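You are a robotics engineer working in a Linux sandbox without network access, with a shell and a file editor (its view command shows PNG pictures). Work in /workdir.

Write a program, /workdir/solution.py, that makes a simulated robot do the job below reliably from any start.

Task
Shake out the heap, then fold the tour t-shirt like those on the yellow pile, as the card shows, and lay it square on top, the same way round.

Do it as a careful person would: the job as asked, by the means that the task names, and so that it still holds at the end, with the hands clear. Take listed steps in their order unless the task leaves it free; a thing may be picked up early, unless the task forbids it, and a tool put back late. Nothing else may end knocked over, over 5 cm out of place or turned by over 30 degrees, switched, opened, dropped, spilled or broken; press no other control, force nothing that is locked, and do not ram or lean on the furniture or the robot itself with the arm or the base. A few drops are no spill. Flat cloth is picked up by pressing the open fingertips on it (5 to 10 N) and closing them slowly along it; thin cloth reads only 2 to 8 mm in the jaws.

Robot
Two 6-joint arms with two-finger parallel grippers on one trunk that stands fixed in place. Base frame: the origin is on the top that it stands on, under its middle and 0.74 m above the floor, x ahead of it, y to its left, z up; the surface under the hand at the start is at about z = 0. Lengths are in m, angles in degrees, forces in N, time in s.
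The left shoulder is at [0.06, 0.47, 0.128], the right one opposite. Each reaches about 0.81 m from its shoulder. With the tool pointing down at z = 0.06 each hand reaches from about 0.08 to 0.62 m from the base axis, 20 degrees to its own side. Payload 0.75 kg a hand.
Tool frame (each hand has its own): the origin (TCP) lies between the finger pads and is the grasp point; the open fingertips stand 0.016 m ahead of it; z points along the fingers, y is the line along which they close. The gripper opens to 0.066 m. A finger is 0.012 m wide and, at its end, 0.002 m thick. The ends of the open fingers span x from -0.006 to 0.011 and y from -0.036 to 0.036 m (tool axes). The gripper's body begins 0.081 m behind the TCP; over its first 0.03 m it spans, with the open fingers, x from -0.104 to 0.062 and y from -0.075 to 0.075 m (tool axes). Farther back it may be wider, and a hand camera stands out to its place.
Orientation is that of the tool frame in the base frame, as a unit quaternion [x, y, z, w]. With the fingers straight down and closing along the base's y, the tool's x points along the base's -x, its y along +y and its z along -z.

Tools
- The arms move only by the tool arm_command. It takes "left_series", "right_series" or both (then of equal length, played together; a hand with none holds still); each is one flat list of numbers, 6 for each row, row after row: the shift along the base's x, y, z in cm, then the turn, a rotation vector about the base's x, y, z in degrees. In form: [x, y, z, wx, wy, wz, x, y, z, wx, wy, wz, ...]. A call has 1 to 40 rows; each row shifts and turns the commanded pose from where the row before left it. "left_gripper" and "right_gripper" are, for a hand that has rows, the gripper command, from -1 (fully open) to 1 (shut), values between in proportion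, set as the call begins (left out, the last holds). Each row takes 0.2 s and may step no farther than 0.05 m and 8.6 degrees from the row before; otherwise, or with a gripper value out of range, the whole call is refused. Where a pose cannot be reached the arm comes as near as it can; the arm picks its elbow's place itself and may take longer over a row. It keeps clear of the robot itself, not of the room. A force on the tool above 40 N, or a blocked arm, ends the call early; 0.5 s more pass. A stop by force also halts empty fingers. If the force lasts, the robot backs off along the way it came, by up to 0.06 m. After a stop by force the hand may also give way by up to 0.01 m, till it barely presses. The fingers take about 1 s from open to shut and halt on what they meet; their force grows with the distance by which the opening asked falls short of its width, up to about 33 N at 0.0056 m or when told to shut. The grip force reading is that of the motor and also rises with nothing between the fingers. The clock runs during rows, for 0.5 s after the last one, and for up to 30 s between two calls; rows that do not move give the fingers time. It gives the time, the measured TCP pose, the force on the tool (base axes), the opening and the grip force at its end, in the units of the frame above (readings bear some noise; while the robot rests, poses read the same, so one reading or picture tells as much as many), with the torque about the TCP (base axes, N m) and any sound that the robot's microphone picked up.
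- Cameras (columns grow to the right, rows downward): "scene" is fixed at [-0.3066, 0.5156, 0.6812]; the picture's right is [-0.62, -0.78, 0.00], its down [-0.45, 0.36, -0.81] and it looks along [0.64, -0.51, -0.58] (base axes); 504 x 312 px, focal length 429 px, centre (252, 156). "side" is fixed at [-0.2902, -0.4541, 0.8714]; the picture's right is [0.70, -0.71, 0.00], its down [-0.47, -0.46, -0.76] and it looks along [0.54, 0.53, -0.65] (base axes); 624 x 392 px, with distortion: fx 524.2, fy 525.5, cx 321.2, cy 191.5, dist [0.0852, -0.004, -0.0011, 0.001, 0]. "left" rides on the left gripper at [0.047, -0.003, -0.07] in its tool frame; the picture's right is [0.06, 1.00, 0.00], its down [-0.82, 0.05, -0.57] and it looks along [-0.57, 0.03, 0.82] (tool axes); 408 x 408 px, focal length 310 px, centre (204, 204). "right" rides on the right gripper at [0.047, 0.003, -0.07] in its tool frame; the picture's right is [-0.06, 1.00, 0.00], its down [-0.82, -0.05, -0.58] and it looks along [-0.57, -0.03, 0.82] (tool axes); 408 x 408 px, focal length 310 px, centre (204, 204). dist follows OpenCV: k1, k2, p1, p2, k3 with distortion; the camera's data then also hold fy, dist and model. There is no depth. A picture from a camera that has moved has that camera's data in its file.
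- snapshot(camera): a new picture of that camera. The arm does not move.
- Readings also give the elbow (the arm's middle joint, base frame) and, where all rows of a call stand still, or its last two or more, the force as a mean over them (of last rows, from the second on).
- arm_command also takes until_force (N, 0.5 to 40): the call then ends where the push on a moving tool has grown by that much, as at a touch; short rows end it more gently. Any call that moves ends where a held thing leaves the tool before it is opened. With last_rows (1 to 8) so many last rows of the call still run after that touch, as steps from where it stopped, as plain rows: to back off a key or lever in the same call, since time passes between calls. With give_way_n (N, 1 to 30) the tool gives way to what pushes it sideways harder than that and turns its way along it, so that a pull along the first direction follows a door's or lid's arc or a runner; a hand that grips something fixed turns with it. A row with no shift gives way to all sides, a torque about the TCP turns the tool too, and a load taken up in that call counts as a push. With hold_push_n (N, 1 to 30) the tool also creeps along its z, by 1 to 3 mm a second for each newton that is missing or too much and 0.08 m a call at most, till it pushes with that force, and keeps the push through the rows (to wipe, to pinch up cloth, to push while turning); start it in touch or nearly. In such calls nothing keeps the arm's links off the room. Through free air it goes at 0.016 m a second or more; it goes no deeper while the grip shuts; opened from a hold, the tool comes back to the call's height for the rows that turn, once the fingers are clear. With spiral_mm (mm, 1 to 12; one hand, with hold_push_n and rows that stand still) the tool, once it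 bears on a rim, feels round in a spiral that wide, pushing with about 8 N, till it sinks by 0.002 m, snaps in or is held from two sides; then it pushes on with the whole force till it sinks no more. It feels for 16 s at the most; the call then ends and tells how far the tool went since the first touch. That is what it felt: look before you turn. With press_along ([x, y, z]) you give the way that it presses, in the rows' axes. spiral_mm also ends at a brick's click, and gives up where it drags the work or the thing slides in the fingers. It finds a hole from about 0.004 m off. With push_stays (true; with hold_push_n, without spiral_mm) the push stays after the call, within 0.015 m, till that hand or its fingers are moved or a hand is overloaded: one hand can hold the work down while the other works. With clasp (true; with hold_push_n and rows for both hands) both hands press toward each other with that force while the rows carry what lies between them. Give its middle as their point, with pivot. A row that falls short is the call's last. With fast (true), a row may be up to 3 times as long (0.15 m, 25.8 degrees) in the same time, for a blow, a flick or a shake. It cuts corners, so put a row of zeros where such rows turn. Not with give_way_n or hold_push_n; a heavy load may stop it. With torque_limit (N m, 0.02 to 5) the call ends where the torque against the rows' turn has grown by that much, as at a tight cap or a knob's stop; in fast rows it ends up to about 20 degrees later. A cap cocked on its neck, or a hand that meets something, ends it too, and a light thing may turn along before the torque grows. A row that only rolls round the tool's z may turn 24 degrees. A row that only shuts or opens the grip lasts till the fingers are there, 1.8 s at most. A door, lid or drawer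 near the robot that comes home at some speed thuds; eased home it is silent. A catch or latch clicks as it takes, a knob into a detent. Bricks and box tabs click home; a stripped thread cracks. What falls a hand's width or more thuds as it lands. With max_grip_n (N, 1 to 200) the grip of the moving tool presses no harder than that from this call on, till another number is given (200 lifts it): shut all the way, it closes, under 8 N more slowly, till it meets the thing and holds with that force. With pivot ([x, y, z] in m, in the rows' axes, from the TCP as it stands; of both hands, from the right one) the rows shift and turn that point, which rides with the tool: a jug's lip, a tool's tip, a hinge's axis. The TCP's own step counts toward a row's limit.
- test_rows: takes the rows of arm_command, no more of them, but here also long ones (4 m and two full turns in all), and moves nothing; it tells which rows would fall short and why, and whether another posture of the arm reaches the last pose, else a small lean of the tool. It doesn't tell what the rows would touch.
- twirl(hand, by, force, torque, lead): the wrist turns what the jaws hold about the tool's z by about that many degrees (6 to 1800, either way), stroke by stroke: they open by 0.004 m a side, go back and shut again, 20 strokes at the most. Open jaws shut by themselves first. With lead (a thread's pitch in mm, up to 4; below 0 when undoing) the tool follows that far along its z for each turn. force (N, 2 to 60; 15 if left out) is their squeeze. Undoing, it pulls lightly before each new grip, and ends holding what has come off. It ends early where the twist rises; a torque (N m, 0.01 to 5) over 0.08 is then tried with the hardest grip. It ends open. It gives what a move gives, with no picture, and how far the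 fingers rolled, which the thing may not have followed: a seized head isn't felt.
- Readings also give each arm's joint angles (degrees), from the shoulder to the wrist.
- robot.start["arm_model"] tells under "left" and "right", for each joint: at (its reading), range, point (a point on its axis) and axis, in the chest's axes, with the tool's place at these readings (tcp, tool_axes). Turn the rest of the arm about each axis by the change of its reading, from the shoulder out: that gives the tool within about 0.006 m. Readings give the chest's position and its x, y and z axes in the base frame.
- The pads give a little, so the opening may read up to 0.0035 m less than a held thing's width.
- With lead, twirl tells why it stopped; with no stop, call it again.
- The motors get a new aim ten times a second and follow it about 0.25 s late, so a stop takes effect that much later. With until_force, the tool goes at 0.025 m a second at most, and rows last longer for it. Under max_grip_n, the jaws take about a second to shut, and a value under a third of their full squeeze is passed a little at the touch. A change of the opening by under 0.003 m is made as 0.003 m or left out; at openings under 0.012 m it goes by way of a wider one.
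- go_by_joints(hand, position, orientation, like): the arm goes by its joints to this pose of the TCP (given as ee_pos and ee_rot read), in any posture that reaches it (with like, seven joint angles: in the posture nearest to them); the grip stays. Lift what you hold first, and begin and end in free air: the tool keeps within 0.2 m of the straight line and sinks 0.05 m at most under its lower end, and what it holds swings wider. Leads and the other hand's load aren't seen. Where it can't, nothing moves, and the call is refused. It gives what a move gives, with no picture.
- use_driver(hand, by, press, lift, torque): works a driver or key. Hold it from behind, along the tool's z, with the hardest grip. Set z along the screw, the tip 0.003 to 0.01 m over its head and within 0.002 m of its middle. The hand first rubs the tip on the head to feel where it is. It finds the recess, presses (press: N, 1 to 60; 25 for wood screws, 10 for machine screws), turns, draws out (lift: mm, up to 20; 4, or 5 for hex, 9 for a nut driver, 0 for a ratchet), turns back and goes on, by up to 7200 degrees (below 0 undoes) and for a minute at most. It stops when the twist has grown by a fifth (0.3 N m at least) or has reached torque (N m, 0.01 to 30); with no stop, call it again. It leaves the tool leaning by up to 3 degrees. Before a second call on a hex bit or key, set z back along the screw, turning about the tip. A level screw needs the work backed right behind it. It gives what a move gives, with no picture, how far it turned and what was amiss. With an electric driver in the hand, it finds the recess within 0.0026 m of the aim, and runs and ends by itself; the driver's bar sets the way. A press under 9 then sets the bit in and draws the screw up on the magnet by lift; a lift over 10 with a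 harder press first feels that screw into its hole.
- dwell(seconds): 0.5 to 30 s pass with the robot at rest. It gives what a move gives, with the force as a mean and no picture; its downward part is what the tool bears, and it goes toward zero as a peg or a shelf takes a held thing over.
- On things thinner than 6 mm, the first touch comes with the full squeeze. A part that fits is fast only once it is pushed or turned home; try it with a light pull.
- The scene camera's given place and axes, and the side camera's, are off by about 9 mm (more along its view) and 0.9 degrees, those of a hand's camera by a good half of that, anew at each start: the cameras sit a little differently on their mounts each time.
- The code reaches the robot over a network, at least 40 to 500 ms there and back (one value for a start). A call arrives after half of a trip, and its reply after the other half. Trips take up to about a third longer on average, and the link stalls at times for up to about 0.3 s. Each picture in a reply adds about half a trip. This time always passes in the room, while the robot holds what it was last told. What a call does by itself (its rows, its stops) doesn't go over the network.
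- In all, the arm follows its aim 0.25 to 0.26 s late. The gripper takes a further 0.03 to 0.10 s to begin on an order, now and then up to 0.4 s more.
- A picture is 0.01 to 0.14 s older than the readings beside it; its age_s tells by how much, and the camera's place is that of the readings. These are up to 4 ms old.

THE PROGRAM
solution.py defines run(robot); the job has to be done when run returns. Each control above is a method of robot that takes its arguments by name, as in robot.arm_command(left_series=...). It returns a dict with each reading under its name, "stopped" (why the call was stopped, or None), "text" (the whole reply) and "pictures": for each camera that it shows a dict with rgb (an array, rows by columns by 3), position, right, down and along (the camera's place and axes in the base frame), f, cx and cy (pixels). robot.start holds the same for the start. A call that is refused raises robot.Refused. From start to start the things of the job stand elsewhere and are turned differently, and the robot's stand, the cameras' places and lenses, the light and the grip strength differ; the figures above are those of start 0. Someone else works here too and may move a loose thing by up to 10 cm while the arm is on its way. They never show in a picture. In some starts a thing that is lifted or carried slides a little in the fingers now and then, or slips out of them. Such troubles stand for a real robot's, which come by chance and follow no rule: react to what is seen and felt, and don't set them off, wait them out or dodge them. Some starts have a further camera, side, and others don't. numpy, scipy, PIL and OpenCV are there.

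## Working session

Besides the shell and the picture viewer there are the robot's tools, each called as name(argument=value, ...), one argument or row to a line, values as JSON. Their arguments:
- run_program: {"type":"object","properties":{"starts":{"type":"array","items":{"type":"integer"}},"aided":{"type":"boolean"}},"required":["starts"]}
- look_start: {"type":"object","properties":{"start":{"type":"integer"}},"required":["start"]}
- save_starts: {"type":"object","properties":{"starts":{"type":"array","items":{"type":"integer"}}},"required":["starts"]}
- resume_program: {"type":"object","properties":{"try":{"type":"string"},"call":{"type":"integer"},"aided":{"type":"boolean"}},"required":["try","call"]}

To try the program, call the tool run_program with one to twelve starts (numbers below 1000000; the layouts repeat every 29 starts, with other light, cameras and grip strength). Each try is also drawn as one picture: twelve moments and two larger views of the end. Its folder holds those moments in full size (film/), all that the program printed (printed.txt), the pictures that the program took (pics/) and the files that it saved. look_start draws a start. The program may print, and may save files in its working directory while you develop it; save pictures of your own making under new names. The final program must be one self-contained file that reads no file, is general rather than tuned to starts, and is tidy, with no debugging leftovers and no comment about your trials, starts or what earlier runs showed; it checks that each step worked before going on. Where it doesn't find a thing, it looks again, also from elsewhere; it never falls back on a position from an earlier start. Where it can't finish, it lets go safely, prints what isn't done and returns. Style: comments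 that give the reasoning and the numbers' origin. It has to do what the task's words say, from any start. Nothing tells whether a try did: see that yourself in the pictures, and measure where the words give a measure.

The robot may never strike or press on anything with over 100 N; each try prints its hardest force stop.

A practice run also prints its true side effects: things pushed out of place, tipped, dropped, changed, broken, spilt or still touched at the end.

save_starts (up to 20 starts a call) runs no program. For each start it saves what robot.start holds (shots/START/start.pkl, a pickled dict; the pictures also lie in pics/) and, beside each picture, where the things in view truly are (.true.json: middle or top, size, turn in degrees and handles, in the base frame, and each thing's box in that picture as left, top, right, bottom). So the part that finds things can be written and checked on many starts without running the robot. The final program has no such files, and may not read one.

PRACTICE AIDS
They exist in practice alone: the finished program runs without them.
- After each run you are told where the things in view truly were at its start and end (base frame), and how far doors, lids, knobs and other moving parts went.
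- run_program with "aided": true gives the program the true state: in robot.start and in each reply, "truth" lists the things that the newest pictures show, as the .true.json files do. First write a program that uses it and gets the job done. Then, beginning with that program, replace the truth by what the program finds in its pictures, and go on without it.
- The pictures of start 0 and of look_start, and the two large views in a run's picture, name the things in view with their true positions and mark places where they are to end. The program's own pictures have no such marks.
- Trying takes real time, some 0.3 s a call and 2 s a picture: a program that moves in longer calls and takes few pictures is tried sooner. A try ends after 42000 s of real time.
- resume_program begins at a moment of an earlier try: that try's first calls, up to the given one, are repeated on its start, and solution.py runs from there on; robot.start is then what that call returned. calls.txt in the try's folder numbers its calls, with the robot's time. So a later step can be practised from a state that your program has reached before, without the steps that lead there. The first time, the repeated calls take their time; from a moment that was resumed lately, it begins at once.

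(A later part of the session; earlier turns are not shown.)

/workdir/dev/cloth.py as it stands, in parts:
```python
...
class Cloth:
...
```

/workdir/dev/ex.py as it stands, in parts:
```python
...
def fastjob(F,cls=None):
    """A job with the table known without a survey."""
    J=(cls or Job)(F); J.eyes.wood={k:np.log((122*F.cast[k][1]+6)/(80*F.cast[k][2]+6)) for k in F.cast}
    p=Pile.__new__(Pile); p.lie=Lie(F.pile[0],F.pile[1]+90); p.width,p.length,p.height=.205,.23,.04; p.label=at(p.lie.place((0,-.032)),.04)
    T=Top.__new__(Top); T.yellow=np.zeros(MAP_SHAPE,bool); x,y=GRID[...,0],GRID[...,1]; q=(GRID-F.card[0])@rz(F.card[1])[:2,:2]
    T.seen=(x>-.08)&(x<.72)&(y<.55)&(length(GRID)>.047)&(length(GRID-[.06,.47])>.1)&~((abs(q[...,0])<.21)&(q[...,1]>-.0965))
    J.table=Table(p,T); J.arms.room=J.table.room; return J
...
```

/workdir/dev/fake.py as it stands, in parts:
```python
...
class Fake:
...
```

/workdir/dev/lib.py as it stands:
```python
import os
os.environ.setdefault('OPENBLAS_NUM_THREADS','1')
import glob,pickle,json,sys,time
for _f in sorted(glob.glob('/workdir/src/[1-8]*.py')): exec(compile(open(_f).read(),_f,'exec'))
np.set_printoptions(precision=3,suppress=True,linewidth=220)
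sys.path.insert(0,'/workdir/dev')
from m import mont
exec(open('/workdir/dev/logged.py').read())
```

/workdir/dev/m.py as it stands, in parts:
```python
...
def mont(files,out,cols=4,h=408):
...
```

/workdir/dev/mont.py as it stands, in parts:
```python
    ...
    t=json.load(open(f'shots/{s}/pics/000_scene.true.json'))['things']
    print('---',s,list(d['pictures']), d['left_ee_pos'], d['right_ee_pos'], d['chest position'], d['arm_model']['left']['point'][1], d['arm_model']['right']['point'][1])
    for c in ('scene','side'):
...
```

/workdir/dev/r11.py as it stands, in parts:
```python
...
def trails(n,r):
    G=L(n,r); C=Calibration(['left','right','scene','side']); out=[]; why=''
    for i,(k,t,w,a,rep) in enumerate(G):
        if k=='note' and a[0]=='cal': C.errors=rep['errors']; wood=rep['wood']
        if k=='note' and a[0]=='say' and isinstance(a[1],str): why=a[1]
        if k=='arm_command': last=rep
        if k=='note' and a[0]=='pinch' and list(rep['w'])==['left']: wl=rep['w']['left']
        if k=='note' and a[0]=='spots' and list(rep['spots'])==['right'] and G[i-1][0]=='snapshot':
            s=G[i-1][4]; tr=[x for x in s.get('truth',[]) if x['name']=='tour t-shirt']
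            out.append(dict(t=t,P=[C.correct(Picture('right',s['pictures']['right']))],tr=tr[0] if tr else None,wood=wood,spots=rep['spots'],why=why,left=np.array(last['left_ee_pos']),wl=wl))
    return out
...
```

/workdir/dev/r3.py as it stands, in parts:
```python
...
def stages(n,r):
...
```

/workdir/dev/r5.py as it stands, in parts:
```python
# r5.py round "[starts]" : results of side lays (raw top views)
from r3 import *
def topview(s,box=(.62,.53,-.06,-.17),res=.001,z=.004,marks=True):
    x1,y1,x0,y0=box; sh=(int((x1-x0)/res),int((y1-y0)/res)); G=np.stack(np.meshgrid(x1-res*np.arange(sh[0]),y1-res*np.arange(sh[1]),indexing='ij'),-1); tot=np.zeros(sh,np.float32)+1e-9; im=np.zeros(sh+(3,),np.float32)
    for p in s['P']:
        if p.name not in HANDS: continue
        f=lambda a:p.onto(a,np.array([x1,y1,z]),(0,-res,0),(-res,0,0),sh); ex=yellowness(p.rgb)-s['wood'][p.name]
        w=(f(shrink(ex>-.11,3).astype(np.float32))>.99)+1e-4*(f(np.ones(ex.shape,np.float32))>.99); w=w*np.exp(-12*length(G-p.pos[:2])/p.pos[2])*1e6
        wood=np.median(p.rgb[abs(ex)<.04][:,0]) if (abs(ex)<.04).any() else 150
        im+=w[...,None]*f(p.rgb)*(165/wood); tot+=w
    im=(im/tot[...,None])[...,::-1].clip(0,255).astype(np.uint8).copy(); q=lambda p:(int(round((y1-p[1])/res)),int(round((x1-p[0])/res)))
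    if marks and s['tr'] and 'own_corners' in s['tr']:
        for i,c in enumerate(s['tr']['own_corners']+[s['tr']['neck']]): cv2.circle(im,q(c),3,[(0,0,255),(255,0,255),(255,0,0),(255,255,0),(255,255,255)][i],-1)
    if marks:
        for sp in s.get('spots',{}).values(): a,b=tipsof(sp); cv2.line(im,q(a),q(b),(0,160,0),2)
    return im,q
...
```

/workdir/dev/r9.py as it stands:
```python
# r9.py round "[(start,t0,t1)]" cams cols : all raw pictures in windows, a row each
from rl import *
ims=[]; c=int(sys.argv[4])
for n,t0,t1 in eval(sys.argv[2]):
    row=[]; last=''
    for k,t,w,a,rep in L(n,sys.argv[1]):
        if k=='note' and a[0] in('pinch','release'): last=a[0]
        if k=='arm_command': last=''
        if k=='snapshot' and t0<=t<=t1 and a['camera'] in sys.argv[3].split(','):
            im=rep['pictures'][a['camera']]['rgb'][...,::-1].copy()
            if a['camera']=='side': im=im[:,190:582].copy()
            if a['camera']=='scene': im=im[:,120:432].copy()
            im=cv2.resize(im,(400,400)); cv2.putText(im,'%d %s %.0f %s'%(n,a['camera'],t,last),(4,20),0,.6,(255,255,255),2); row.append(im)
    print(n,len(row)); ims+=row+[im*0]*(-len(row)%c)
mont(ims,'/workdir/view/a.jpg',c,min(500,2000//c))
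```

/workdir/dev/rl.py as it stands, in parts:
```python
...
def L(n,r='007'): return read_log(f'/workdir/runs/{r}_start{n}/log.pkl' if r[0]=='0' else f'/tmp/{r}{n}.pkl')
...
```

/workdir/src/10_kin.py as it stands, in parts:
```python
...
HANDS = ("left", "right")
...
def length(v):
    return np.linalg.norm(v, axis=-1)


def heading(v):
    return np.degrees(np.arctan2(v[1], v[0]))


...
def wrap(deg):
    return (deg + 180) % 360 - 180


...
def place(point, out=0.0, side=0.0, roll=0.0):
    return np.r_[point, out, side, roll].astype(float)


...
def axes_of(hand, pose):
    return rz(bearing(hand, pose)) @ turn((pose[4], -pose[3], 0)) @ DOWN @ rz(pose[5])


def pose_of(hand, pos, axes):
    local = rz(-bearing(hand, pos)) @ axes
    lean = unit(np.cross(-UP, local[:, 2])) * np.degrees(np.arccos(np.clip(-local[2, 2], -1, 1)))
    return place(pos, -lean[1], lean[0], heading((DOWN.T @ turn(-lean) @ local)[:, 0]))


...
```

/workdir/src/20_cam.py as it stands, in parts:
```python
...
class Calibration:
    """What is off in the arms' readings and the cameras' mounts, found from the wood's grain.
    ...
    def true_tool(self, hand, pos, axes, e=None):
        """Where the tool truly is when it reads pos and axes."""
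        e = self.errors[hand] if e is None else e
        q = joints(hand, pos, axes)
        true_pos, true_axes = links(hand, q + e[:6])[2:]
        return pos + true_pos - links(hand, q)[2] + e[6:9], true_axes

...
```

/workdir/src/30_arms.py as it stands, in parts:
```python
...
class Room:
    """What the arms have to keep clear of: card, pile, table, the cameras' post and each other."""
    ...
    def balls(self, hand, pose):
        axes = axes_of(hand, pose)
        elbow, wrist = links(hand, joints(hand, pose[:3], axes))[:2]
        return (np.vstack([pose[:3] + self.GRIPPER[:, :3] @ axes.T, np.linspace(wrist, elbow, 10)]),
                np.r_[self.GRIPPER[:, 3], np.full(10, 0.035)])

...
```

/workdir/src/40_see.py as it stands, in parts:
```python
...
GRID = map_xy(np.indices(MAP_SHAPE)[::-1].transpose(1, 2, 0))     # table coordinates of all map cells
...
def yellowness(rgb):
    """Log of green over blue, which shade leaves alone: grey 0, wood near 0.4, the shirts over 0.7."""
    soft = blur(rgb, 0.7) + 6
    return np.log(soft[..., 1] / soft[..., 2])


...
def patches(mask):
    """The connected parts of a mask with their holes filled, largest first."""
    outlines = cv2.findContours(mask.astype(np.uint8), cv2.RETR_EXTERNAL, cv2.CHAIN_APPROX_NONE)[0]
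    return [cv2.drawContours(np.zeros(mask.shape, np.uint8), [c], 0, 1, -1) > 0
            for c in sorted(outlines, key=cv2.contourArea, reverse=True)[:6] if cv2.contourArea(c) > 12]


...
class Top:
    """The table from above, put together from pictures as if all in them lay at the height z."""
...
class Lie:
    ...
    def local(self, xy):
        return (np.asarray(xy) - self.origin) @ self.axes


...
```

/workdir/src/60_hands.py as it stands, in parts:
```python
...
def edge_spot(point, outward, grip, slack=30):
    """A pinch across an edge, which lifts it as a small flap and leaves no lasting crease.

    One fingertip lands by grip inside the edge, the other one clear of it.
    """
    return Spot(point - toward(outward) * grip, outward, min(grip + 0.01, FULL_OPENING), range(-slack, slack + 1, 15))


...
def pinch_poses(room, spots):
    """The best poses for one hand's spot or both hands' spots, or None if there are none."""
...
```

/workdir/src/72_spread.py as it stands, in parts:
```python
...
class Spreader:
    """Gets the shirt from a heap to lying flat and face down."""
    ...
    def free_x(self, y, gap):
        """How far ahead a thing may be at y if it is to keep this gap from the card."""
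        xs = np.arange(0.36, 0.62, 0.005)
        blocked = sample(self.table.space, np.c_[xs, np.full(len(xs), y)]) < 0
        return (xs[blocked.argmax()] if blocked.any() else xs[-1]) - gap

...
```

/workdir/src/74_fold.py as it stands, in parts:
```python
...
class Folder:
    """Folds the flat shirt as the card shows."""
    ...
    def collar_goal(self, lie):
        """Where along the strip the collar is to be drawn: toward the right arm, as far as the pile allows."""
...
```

View /workdir/view/a.jpg

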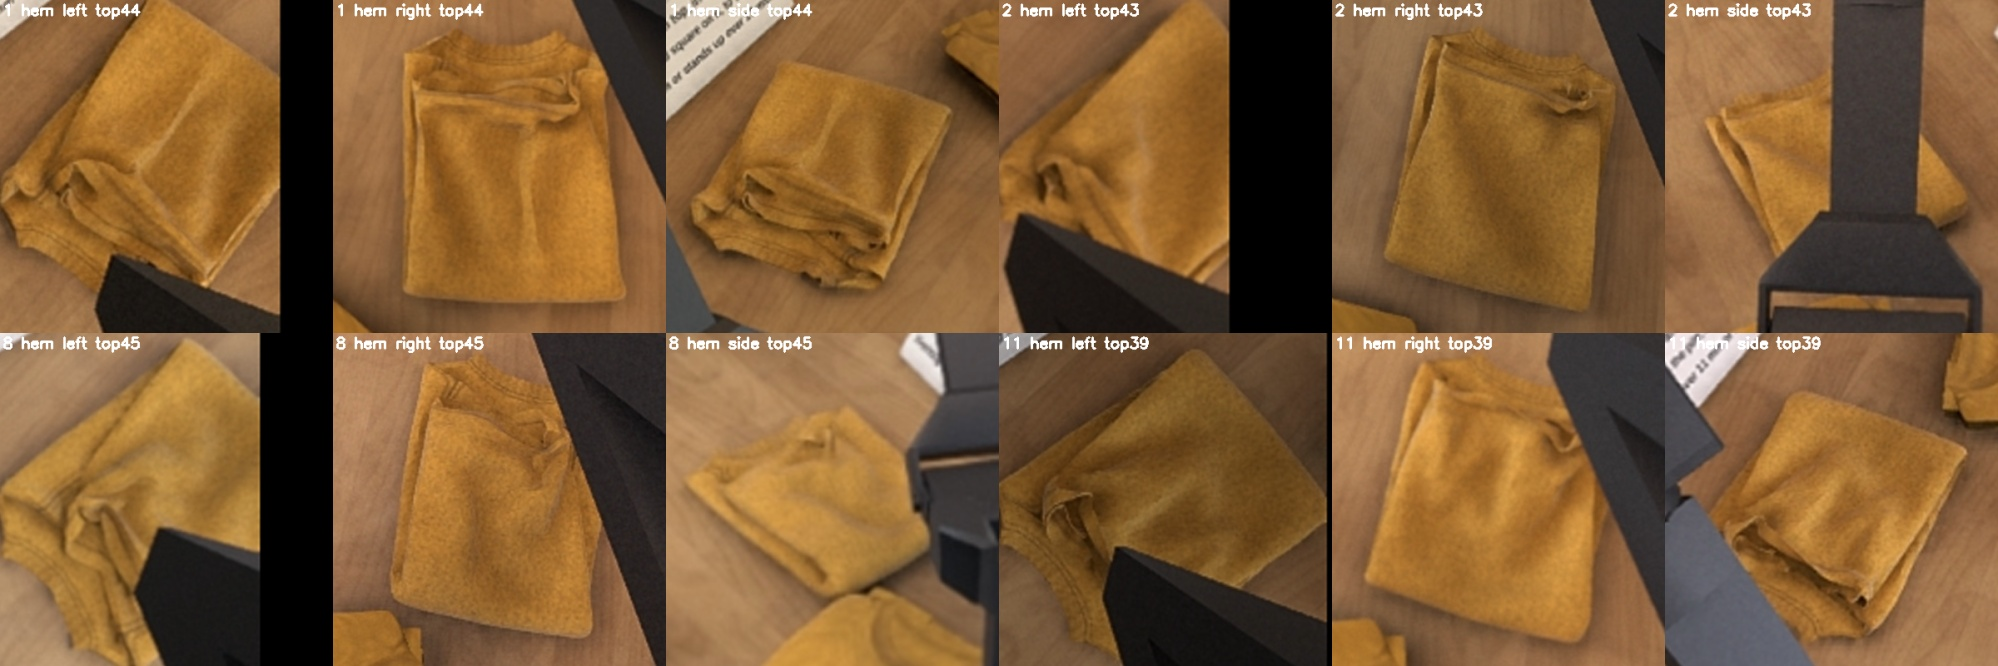

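```bash
cd /workdir/dev; cat > /tmp/a.py <<'E'
import sys; sys.path.insert(0,'/workdir/dev')
from rl import *
np.set_printoptions(suppress=True,precision=3,linewidth=170)
for n,t0,t1 in((1,160,205),(2,238,280),(8,163,205),(11,218,260)):
    for k,t,w,a,r in L(n,'010'):
        if k=='note' and a[0] in('pinch','release') and t0<t<t1:
            print(n,a[0],t,*['%s %s dir %s close %.0f w%.1f'%(h[0],p[:3],axes_of(h,p)[:,2].round(2),heading(axes_of(h,p)[:,1]),r['w'][h]*1e3) for h,p in r['pose'].items()])
E
python3 /tmp/a.py; python3 r9.py 010 "[(1,165,176),(2,243,253),(8,168,178),(11,221,231)]" left,right 6
```

```text
1 pinch 166.3 l [ 0.273 -0.078  0.014] dir [ 0.3   0.06 -0.95] close 102 w3.3 r [ 0.403 -0.058  0.013] dir [-0.1  -0.02 -0.99] close 102 w3.0
1 release 173.3 l [0.248 0.051 0.033] dir [ 0.35 -0.3  -0.89] close 98 w3.3 r [0.37  0.07  0.033] dir [ 0.15  0.19 -0.97] close 103 w3.0
1 pinch 189.8 l [0.377 0.127 0.013] dir [-0.1  -0.02 -0.99] close 100 w4.1 r [0.248 0.104 0.014] dir [ 0.3   0.05 -0.95] close 100 w3.3
1 release 198.8 l [ 0.266 -0.211  0.068] dir [-0.22 -0.83 -0.51] close 158 w3.7 r [ 0.209 -0.337  0.071] dir [-0.59  0.39 -0.71] close 147 w1.9
2 pinch 243.7 l [ 0.204 -0.093  0.013] dir [ 0.1  -0.   -0.99] close -91 w3.2 r [ 0.329 -0.103  0.013] dir [-0.1   0.   -0.99] close 89 w2.0
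2 release 249.7 l [0.21  0.075 0.033] dir [ 0.03 -0.39 -0.92] close -91 w3.0 r [0.325 0.066 0.034] dir [ 0.17  0.09 -0.98] close 90 w2.0
2 pinch 266.7 l [0.33  0.11  0.013] dir [-0.1   0.   -0.99] close 89 w3.5 r [0.215 0.11  0.014] dir [ 0.39  0.1  -0.91] close 104 w2.0
2 release 275.0 l [ 0.213 -0.202  0.067] dir [-0.45 -0.76 -0.47] close 161 w3.0 r [ 0.203 -0.314  0.071] dir [-0.7   0.13 -0.71] close 170 w1.8
8 pinch 169.1 l [ 0.24  -0.059  0.013] dir [-0.1  -0.04 -0.99] close -90 w1.7 r [ 0.346 -0.069  0.013] dir [-0.41 -0.   -0.91] close 90 w2.6
8 release 175.1 l [0.239 0.114 0.033] dir [ 0.09 -0.4  -0.91] close -91 w1.7 r [0.335 0.104 0.033] dir [ 0.17  0.29 -0.94] close 92 w2.4
8 pinch 193.1 l [0.375 0.134 0.014] dir [-0.21  0.   -0.98] close -90 w4.4 r [0.235 0.132 0.014] dir [ 0.48  0.13 -0.87] close 105 w7.7
8 release 201.4 l [ 0.224 -0.142  0.069] dir [-0.49 -0.63 -0.6 ] close -5 w2.7 r [ 0.243 -0.274  0.071] dir [-0.74 -0.04 -0.67] close -172 w6.3
11 pinch 222.1 l [ 0.233 -0.059  0.014] dir [ 0.37 -0.2  -0.91] close 67 w2.7 r [ 0.372 -0.086  0.013] dir [ 0.  0. -1.] close 83 w3.0
11 release 228.3 l [0.266 0.132 0.033] dir [-0.01 -0.42 -0.91] close 84 w2.7 r [0.389 0.104 0.032] dir [ 0.3   0.41 -0.86] close 87 w2.7
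11 pinch 245.3 l [0.401 0.155 0.013] dir [ 0. -0. -1.] close -94 w3.0 r [0.256 0.158 0.014] dir [ 0.53  0.25 -0.81] close 116 w6.5
11 release 254.3 l [ 0.24  -0.124  0.067] dir [-0.43 -0.65 -0.63] close -0 w2.7 r [ 0.267 -0.253  0.068] dir [-0.77 -0.1  -0.63] close -168 w4.9
1 4
2 4
8 4
11 4
```

View /workdir/view/a.jpg

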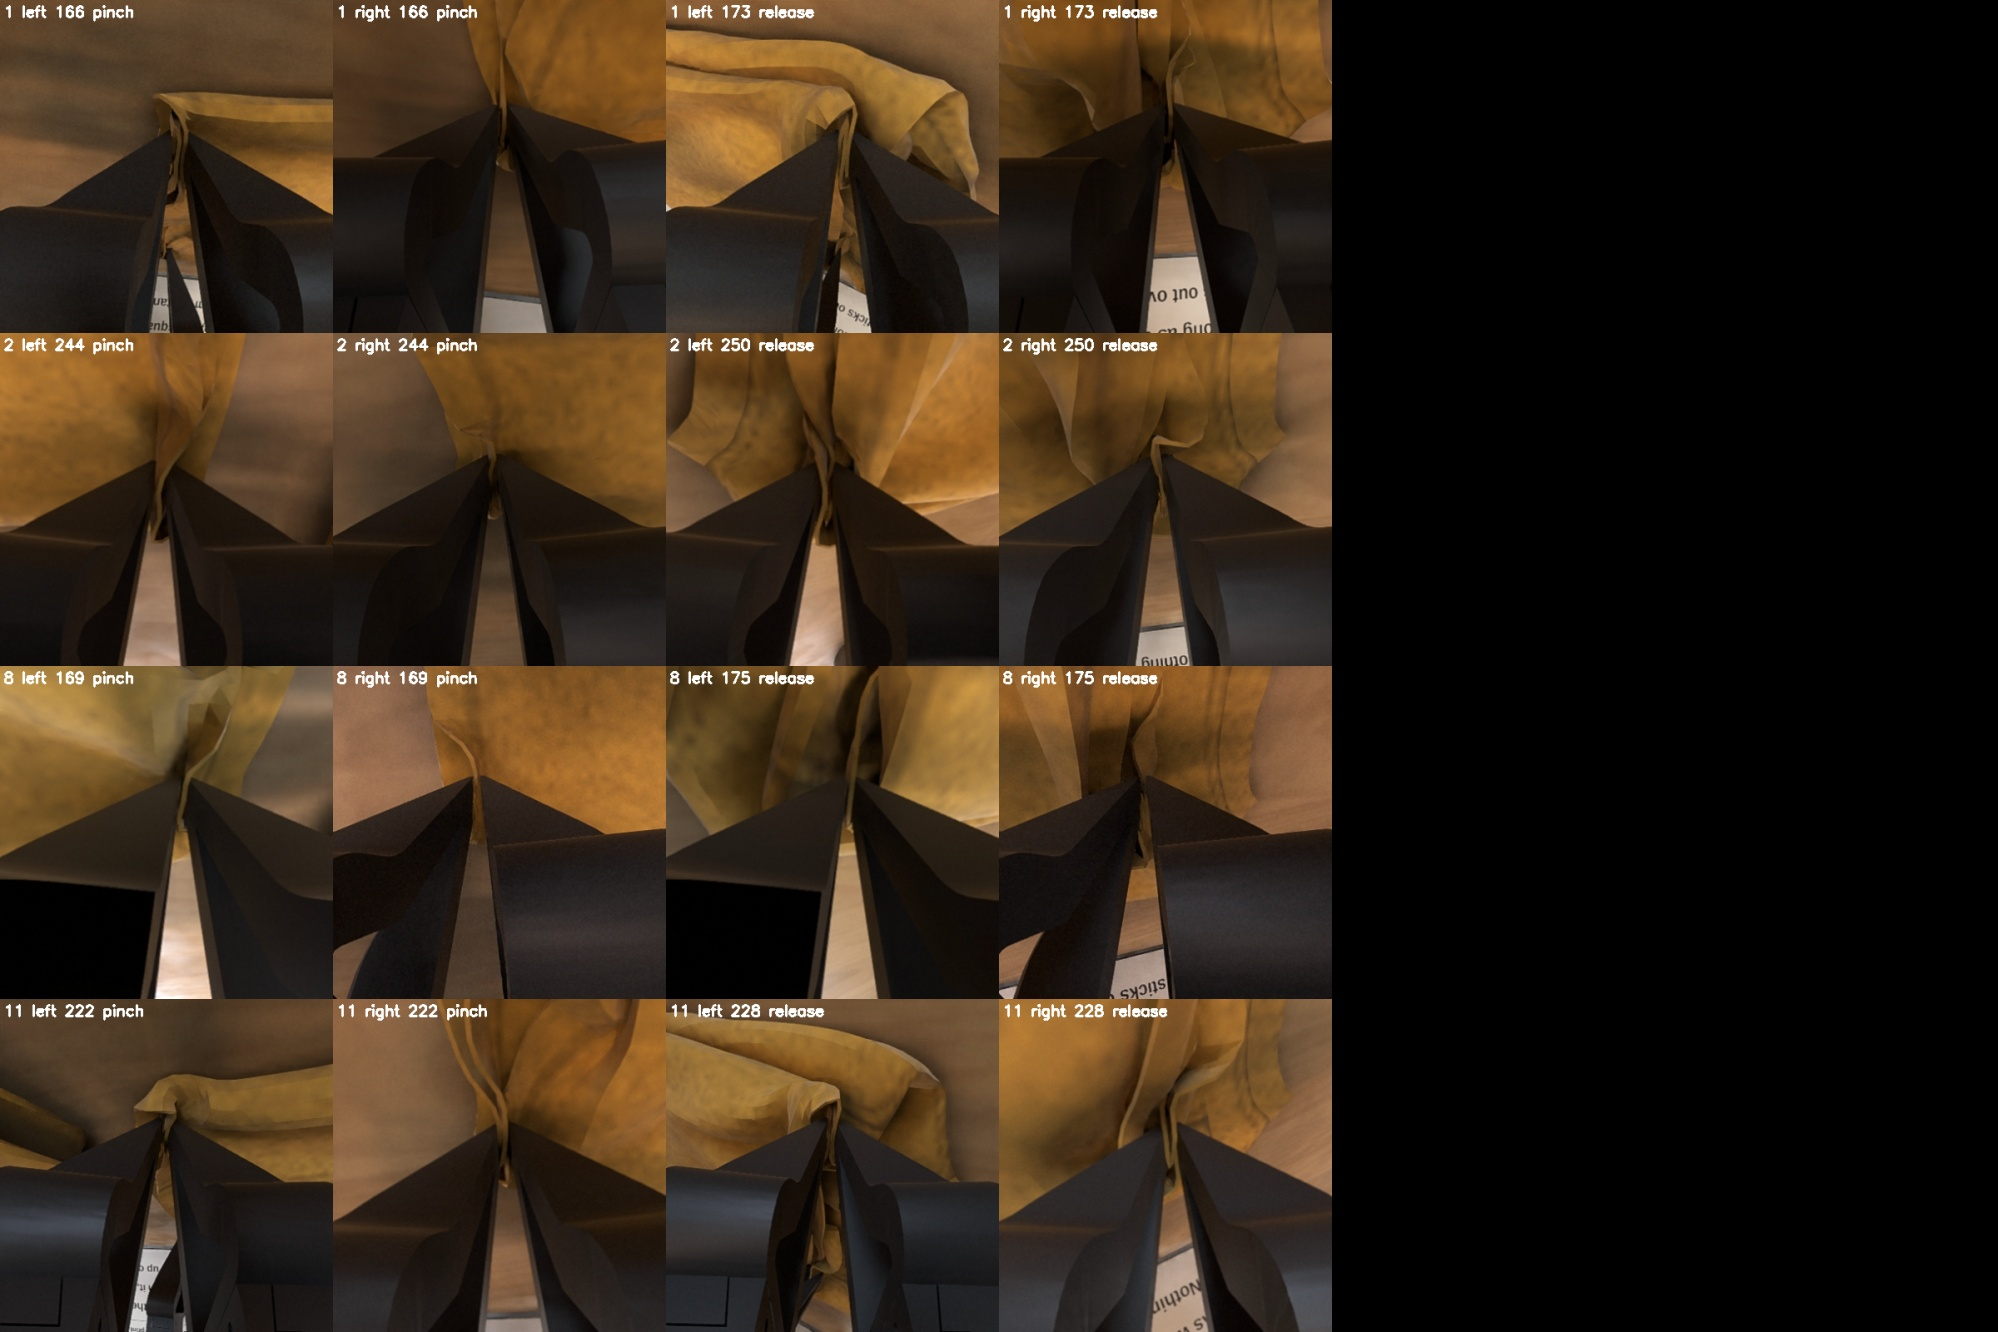

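```bash
cd /workdir/dev; sed -n 60,242p ../src/20_cam.py | grep -n "def \|class " ; cat > /tmp/a.py <<'E'
import sys; sys.path.insert(0,'/workdir/dev')
from rl import *
np.set_printoptions(suppress=True,precision=3,linewidth=170)
room=Room()
def P(C,r,true=True):
    o={}
    for h in HANDS:
        p,R=np.array(r[h+'_ee_pos']),Rotation.from_quat(r[h+'_ee_rot']).as_matrix(); o[h]=pose_of(h,*(C.true_tool(h,p,R) if true else (p,R)))
    return o
def rep(o):
    a,b=[room.balls(h,o[h]) for h in HANDS]; D=length(a[0][:,None]-b[0])-a[1][:,None]-b[1]; i=np.unravel_index(D.argmin(),D.shape); return '%.0f mm %s'%(D.min()*1e3,tuple(map(int,i)))
for n in (3,23,28,1,2,8,11):
    G=L(n,'010'); C=Calibration(['left','right','scene','side'])
    for i,(k,t,w,a,r) in enumerate(G):
        if k=='note' and a[0]=='cal': C.errors=r['errors']
        if k=='arm_command' and (r.get('stopped') or length(np.subtract(r['left_ee_pos'],r['right_ee_pos']))<.16):
            o=P(C,r); print(n,t,'STOP' if r.get('stopped') else '',rep(o),'read',rep(P(C,r,False)),*['x%s'%axes_of(h,o[h])[:,0].round(1) for h in HANDS],(o['right']-o['left'])[:3])
        if k=='arm_command' and r.get('stopped'):
            for h in HANDS: print(np.reshape(a[h+'_series'],(-1,6))[-9:].round(1))
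E
python3 /tmp/a.py | head -120
```

```text
1:def blur(image, sigma):
5:def disc(radius):
9:def grow(mask, radius):
13:def shrink(mask, radius):
17:def grain(picture):
32:def grain_matches(first, second, search, most=40, half=24):
49:def table_point_slopes(picture, pixels):
59:def fingertip_pixels(pictures):
72:class Calibration:
84:    def __init__(self, names):
87:    def true_tool(self, hand, pos, axes, e=None):
94:    def reading_for(self, hand, pos, axes):
102:    def mount(self, hand, e=None):
106:    def camera(self, picture, e=None):
116:    def correct(self, picture):
120:    def tip_pixels(self, picture, e):
127:    def fit(self, pictures):
146:    def improve(self, pictures, pairs, tips, play, tolerance):
3 249.2 STOP -8 mm (1, 2) read -11 mm (1, 2) x[1.  0.2 0. ] x[-1.  0.  0.] [ 0.059 -0.098 -0.001]
[[ -1.3  -3.1  -3.    5.3  -4.8 -22.9]
 [ -1.3  -3.1  -3.    4.9  -4.1 -22.8]
 [ -1.3  -3.1  -3.    4.   -3.8 -22.7]
 [ -1.3  -3.1  -3.    5.2  -3.6 -22.4]
 [ -1.3  -3.   -3.    4.8  -1.  -22.1]
 [ -0.    0.   -3.9   1.9   0.5  -0.2]
 [ -0.    0.   -3.9   1.9   0.5  -0.1]
 [ -0.    0.   -1.4   0.    0.   -0.1]
 [  0.    0.    0.    0.    0.    0. ]]
[[ 1.2 -0.5 -2.9 -4.2 -2.1  5.1]
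 [ 1.2 -0.5 -2.9 -4.2 -1.5  5.3]
 [ 1.2 -0.5 -2.9 -3.4 -0.7  5.4]
 [ 1.2 -0.5 -2.9 -4.6  0.5  5.6]
 [ 1.2 -0.5 -2.9 -4.2 -0.5  5.6]
 [ 0.  -0.  -3.9 -0.  -0.  -0.1]
 [ 0.  -0.  -3.9 -0.  -0.  -0.1]
 [ 0.  -0.  -1.4 -0.  -0.  -0. ]
 [ 0.   0.   0.   0.   0.   0. ]]
3 250.8  7 mm (1, 2) read 5 mm (1, 2) x[1.  0.2 0.1] x[-1.  0.  0.] [ 0.063 -0.086  0.012]
23 276.5 STOP -8 mm (1, 2) read 0 mm (1, 2) x[1.  0.3 0.1] x[-1.   0.   0.1] [ 0.046 -0.102 -0.011]
[[ -0.8  -2.6  -2.7   5.1  -3.3 -21.2]
 [ -0.8  -2.6  -2.7   4.9  -2.5 -21.1]
 [ -0.8  -2.6  -2.7   1.4  -5.6 -20.9]
 [ -0.8  -2.7  -2.7   9.1   1.3 -20.8]
 [ -0.8  -2.6  -2.7   4.6  -0.2 -20.9]
 [  0.   -0.   -3.9   0.   -0.    0. ]
 [  0.   -0.   -3.9   0.   -0.    0. ]
 [  0.   -0.   -1.4   0.   -0.    0. ]
 [  0.    0.    0.    0.    0.    0. ]]
[[ 1.4 -0.2 -2.7 -3.3 -1.3  5.3]
 [ 1.4 -0.2 -2.7 -3.2 -0.8  5.5]
 [ 1.5 -0.2 -2.6  1.   2.2  5.6]
 [ 1.4 -0.1 -2.7 -6.8 -2.5  6. ]
 [ 1.4 -0.2 -2.7 -2.8  0.9  5.8]
 [ 0.   0.  -3.9 -0.  -0.  -0.3]
 [ 0.  -0.  -3.9 -0.  -0.  -0.2]
 [ 0.  -0.  -1.4 -0.  -0.  -0.1]
 [ 0.   0.   0.   0.   0.   0. ]]
23 278.1  9 mm (1, 2) read 17 mm (1, 2) x[0.9 0.3 0.2] x[-1.   0.   0.1] [ 0.057 -0.085 -0.012]
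28 166.7 STOP 9 mm (1, 1) read 4 mm (1, 1) x[ 0.7  0.7 -0.1] x[-0.9  0.1  0.3] [ 0.045 -0.131  0.01 ]
[[ -0.9  -3.   -3.2   4.2  -4.  -22.5]
 [ -1.   -3.   -3.2   3.2  -4.2 -22.4]
 [ -0.9  -3.   -3.2   2.8  -2.7 -22.3]
 [ -1.   -3.   -3.2  -0.5  -4.2 -22.2]
 [ -0.9  -3.1  -3.2   7.4   0.7 -21.8]
 [ -0.    0.   -3.9   0.    0.   -0.3]
 [ -0.    0.   -3.9  -0.    0.   -0.3]
 [ -0.    0.   -1.4  -0.    0.   -0.1]
 [  0.    0.    0.    0.    0.    0. ]]
[[ 1.5 -0.3 -3.2 -3.3 -1.1  6.5]
 [ 1.5 -0.3 -3.2 -2.7  0.4  6.7]
 [ 1.5 -0.3 -3.2 -1.8  0.2  6.6]
 [ 1.5 -0.3 -3.1  1.9  3.   6.3]
 [ 1.4 -0.2 -3.2 -7.1 -1.4  7.8]
 [ 0.  -0.  -3.9 -0.  -0.  -0.1]
 [ 0.  -0.  -3.9 -0.  -0.  -0.1]
 [ 0.  -0.  -1.4 -0.  -0.  -0. ]
 [ 0.   0.   0.   0.   0.   0. ]]
28 168.1  23 mm (1, 1) read 18 mm (1, 1) x[ 0.7  0.7 -0.1] x[-1.   0.1  0.2] [ 0.043 -0.123  0.023]
1 164.2  17 mm (3, 2) read 17 mm (3, 2) x[-0.9 -0.2 -0.3] x[-1.  -0.2  0.1] [0.132 0.018 0.001]
1 166.3  16 mm (3, 2) read 15 mm (3, 2) x[-0.9 -0.2 -0.3] x[-1.  -0.2  0.1] [0.13  0.023 0.001]
1 169.4  80 mm (3, 1) read 80 mm (3, 8) x[-0.9 -0.3 -0.1] x[-1.  -0.2  0. ] [ 0.132 -0.011  0.025]
1 173.3  16 mm (3, 1) read 17 mm (3, 1) x[-0.9 -0.2 -0.3] x[-1.  -0.2 -0.2] [0.125 0.013 0.002]
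1 176.8  26 mm (3, 1) read 32 mm (3, 1) x[-0.9 -0.2 -0.3] x[-0.9 -0.2 -0.3] [ 0.134 -0.01  -0.002]
1 183.1  16 mm (2, 3) read 10 mm (2, 3) x[-1.  -0.2  0.1] x[-0.9 -0.2 -0.3] [-0.129 -0.023  0.005]
1 189.8  14 mm (2, 3) read 8 mm (2, 3) x[-1.  -0.2  0.1] x[-0.9 -0.2 -0.3] [-0.126 -0.02   0.006]
1 194.6  94 mm (7, 3) read 100 mm (2, 3) x[-0.6 -0.4  0.6] x[-0.5 -0.9 -0. ] [-0.058 -0.118  0.033]
1 198.8  93 mm (7, 3) read 100 mm (7, 3) x[-0.4 -0.4  0.8] x[-0.6 -0.8  0. ] [-0.055 -0.127  0.012]
2 241.8  21 mm (2, 2) read 15 mm (2, 2) x[ 1.  -0.   0.1] x[-1.   0.   0.1] [ 0.126 -0.012 -0.001]
2 243.7  19 mm (2, 2) read 13 mm (2, 2) x[ 1.  -0.   0.1] x[-1.   0.   0.1] [ 0.124 -0.009 -0.001]
2 246.4  86 mm (8, 2) read 83 mm (8, 2) x[1.  0.1 0.2] x[-1.  0. -0.] [ 0.121 -0.018  0.025]
2 249.7  13 mm (2, 2) read 13 mm (2, 2) x[ 1. -0.  0.] x[-1.   0.  -0.2] [ 0.12  -0.011 -0.002]
2 252.8  25 mm (2, 1) read 26 mm (2, 1) x[1. 0. 0.] x[-1.   0.  -0.2] [ 0.115 -0.04  -0.009]
2 260.1  16 mm (2, 3) read 20 mm (2, 3) x[-1.   0.   0.1] x[-0.9 -0.2 -0.4] [-0.114  0.001  0.006]
2 266.7  13 mm (2, 3) read 16 mm (2, 3) x[-1.   0.   0.1] x[-0.9 -0.2 -0.4] [-0.109  0.004  0.007]
2 271.0  66 mm (2, 3) read 70 mm (2, 3) x[-0.2 -0.5  0.8] x[-0.1 -1.  -0. ] [-0.008 -0.11   0.028]
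2 275.0  56 mm (2, 3) read 61 mm (2, 3) x[ 0.1 -0.6  0.8] x[-0.2 -1.   0. ] [-0.008 -0.116  0.012]
8 167.6  18 mm (2, 2) read 18 mm (2, 2) x[ 1.   0.  -0.1] x[-0.9  0.   0.4] [ 0.11  -0.011 -0.001]
8 169.1  16 mm (2, 2) read 17 mm (2, 2) x[ 1.   0.  -0.1] x[-0.9  0.   0.4] [ 0.106 -0.009 -0.001]
8 171.8  57 mm (2, 1) read 58 mm (2, 1) x[1.  0.1 0.2] x[-1. -0. -0.] [ 0.102 -0.013  0.015]
8 175.1  15 mm (2, 1) read 17 mm (2, 1) x[1.  0.  0.1] x[-1.   0.  -0.2] [ 0.101 -0.015 -0.   ]
8 177.5  34 mm (2, 1) read 36 mm (2, 1) x[1.  0.  0.1] x[-1.   0.  -0.2] [ 0.098 -0.051 -0.009]
8 186.4  21 mm (3, 3) read 20 mm (3, 3) x[ 1.   0.  -0.2] x[-0.8 -0.2 -0.5] [-0.139 -0.007  0.001]
8 193.1  15 mm (3, 3) read 14 mm (3, 3) x[ 1.  -0.  -0.2] x[-0.8 -0.2 -0.5] [-0.133 -0.001  0.001]
8 197.3  24 mm (3, 3) read 23 mm (3, 3) x[-0.1  0.7 -0.7] x[ 0.1 -1.  -0. ] [ 0.023 -0.132  0.021]
8 201.4  11 mm (3, 3) read 11 mm (3, 3) x[-0.3  0.8 -0.5] x[ 0.1 -1.  -0. ] [ 0.017 -0.137  0.012]
11 220.6  34 mm (3, 2) read 27 mm (3, 2) x[-0.8  0.3 -0.4] x[-1.   0.1 -0. ] [ 0.141 -0.024 -0.005]
11 222.1  30 mm (3, 2) read 23 mm (3, 2) x[-0.8  0.3 -0.4] x[-1.   0.1 -0. ] [ 0.137 -0.021 -0.006]
11 225.0  48 mm (3, 1) read 44 mm (3, 1) x[-1.  -0.  -0.3] x[-1.   0.1  0. ] [ 0.131 -0.028  0.012]
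11 228.3  11 mm (3, 1) read 9 mm (3, 1) x[-1.   0.1 -0. ] x[-1.   0.2 -0.3] [ 0.125 -0.03  -0.01 ]
11 231.3  59 mm (3, 1) read 57 mm (0, 1) x[-1.  0. -0.] x[-1.   0.2 -0.3] [ 0.114 -0.073 -0.024]
11 238.6  18 mm (3, 3) read 30 mm (3, 3) x[ 1.  -0.1 -0. ] x[-0.7 -0.3 -0.6] [-0.143  0.    -0.   ]
11 245.3  13 mm (3, 3) read 25 mm (3, 3) x[ 1.  -0.1 -0. ] x[-0.7 -0.3 -0.6] [-0.136  0.003  0.002]
11 249.7  14 mm (3, 3) read 14 mm (3, 3) x[-0.1  0.7 -0.7] x[ 0.2 -1.  -0. ] [ 0.03  -0.128  0.013]
11 254.3  16 mm (3, 3) read 21 mm (3, 3) x[-0.4  0.8 -0.5] x[ 0.1 -1.  -0. ] [ 0.035 -0.129  0.001]
```

```bash
cd /workdir/dev; cat > /tmp/a.py <<'E'
import sys; sys.path.insert(0,'/workdir/dev')
from ex import *
np.set_printoptions(suppress=True,precision=2,linewidth=170)
C=Cloth()
def d(h,p,out): R=axes_of(h,p); return '%s skew%4.0f lean%3.0f'%(h[0],wrap(2*(heading(R[:,1])-out))/2,length(p[3:5]))
for n in range(0,29,2):
    if n==22: continue
    F=Fake(n,flat=((.27,-.05),90,1),cloth=C,aided=False); J=fastjob(F); L=J.table.layout; D=Folder(J); o=['%2d'%n,L.origin,L.way]
    for sides in((1,-1),):
      for shift in (0,.03):
        sp={h:edge_spot(L.place((s*.058+shift,0)),L.way+180,.032,45) for h,s in zip(HANDS,sides)}; P=pinch_poses(J.arms.room,sp)
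        o+=[' | ']+([d(h,P[h],L.way) for h in HANDS] if P else ['none'])
    top=D.collar_goal(L); o+=['collar',L.place((0,top)),'card %.2f'%Spreader(J).free_x(0,0)]
    print(*o)
E
python3 /tmp/a.py
```

```text
 0 [ 0.27 -0.08] 82  |  l skew  -0 lean 18 r skew   0 lean 24  |  l skew -30 lean 12 r skew   0 lean 18 collar [0.29 0.11] card 0.48
 2 [ 0.3 -0.1] 90  |  l skew -30 lean 18 r skew   0 lean 18  |  l skew -30 lean 24 r skew   0 lean 24 collar [0.3  0.11] card 0.54
 4 [ 0.3  -0.08] 90  |  l skew -30 lean 12 r skew   0 lean 18  |  l skew -15 lean 18 r skew   0 lean 30 collar [0.3  0.12] card 0.54
 6 [ 0.33 -0.04] 90  |  l skew  -0 lean 12 r skew -15 lean 18  |  l skew -30 lean 12 r skew   0 lean 18 collar [0.33 0.17] card 0.53
 8 [ 0.3  -0.06] 98  |  l skew   0 lean 12 r skew -30 lean 18  |  l skew   0 lean 18 r skew -30 lean 18 collar [0.27 0.16] card 0.52
10 [ 0.33 -0.04] 90  |  l skew  -0 lean 12 r skew   0 lean 18  |  l skew -30 lean 12 r skew   0 lean 18 collar [0.33 0.16] card 0.54
12 [ 0.3  -0.07] 94  |  l skew  -0 lean 12 r skew -15 lean 18  |  l skew -15 lean 12 r skew -15 lean 18 collar [0.28 0.15] card 0.51
14 [ 0.32 -0.07] 90  |  l skew  -0 lean 18 r skew   0 lean 24  |  l skew -15 lean 18 r skew   0 lean 24 collar [0.32 0.14] card 0.54
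16 [ 0.33 -0.05] 90  |  l skew  -0 lean 18 r skew  -0 lean 24  |  l skew -30 lean 12 r skew  -0 lean 18 collar [0.33 0.11] card 0.54
18 [ 0.32 -0.06] 94  |  l skew  -0 lean 18 r skew -30 lean 18  |  l skew -30 lean 12 r skew   0 lean 18 collar [0.3  0.16] card 0.52
20 [ 0.27 -0.1 ] 90  |  l skew -30 lean 12 r skew   0 lean 18  |  l skew -30 lean 18 r skew   0 lean 18 collar [0.27 0.11] card 0.52
24 [ 0.32 -0.05] 90  |  l skew  -0 lean 12 r skew -15 lean 18  |  l skew -30 lean 12 r skew   0 lean 18 collar [0.32 0.17] card 0.52
26 [ 0.32 -0.07] 90  |  l skew -30 lean 12 r skew   0 lean 18  |  l skew -30 lean 18 r skew   0 lean 18 collar [0.32 0.13] card 0.54
28 [ 0.32 -0.04] 90  |  l skew  -0 lean 12 r skew -45 lean 12  |  l skew -15 lean 12 r skew -45 lean 12 collar [0.32 0.19] card 0.51
```

```bash
cd /workdir/dev; cat > r13.py <<'E'
# r13.py round "[starts]" : flat, one side, strip; with widths
from r5 import *
ims=[]
for n in eval(sys.argv[2]):
    S=[s for s in stages(n,sys.argv[1]) if s['stage'] not in('keep','drag','hang')]
    for i,s in enumerate(S):
        if s['stage']=='side1':
            for x in S[i-2:i+1]:
                im,q=topview(x,(.6,.47,.0,-.13),.0015); cv2.putText(im,'%d %s t%.0f top%.0f'%(n,x['stage'],x['t'],x['tr']['top_z']*1e3),(3,18),0,.6,(255,255,255),2); ims.append(im)
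            T=Top([(p,yellowness(p.rgb)-s['wood'][p.name]) for p in s['P'] if p.name in HANDS],.003); m=max(patches(T.yellow&(GRID[...,1]>-.115)&((GRID[...,1]>-.06)|(GRID[...,0]>.2))),key=lambda m:m.sum()); P=GRID[m]
            K=np.array(s['tr']['own_corners'])[:,:2]; nk=np.array(s['tr']['neck'][:2]); L=S[i-2]['lie']; u,v=L.local(P).T
            e=[(u[abs(v-a)<.01].min(),u[abs(v-a)<.01].max()) for a in(.04,.13,.23,.33,.42)]
            print(n,'near',*['%4.0f'%(a*1e3) for a,b in e],' far',*['%4.0f'%(b*1e3) for a,b in e],' width',*['%4.0f'%((b-a)*1e3) for a,b in e],' neck',(L.local(nk)*1e3).round(),'hem',(L.local(K[:2])*1e3).round().tolist())
if len(sys.argv)>3: mont(ims,'/workdir/view/a.jpg',6,333)
E
python3 r13.py 010 "[1,2,8,11]"; python3 r13.py 010 "[3,18,21,23,28]" 1
```

```text
1 near  -82  -82  -94 -101 -106  far  100  103  101   92   95  width  181  186  195  193  201  neck [-16. 464.] hem [[0.0, 41.0], [-14.0, 6.0]]
2 near -109 -105 -107 -111 -119  far   65   71   75   79   83  width  174  176  182  190  202  neck [-21. 460.] hem [[-21.0, -2.0], [-33.0, 9.0]]
8 near  -83  -86  -94 -108 -111  far   71   78   86   90   95  width  154  164  180  198  206  neck [ -9. 464.] hem [[-14.0, 9.0], [-22.0, 25.0]]
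11 near -103  -98 -100  -98 -104  far   85   93   98  108  115  width  188  191  198  207  219  neck [ 19. 461.] hem [[-0.0, 30.0], [-36.0, 2.0]]
3 near -123 -114 -110 -104 -105  far   63   75   84   92   95  width  186  188  194  196  200  neck [  8. 473.] hem [[-15.0, 9.0], [-47.0, 28.0]]
18 near  -82  -87  -93 -101 -106  far   95   99   96   95   99  width  178  186  189  196  205  neck [  3. 464.] hem [[4.0, 42.0], [-8.0, 5.0]]
21 near  -83  -82  -83  -92  -93  far   91   98  103  106  111  width  174  180  186  198  204  neck [  8. 455.] hem [[7.0, 11.0], [-13.0, 1.0]]
23 near  -87  -91  -96 -100 -103  far   86   91   95   94   93  width  172  182  190  194  196  neck [ -5. 461.] hem [[17.0, 7.0], [-11.0, 4.0]]
28 near  -87  -93  -97 -106 -111  far   70   80   88   96  105  width  157  173  184  203  216  neck [ 11. 461.] hem [[-5.0, 0.0], [-32.0, 22.0]]
```

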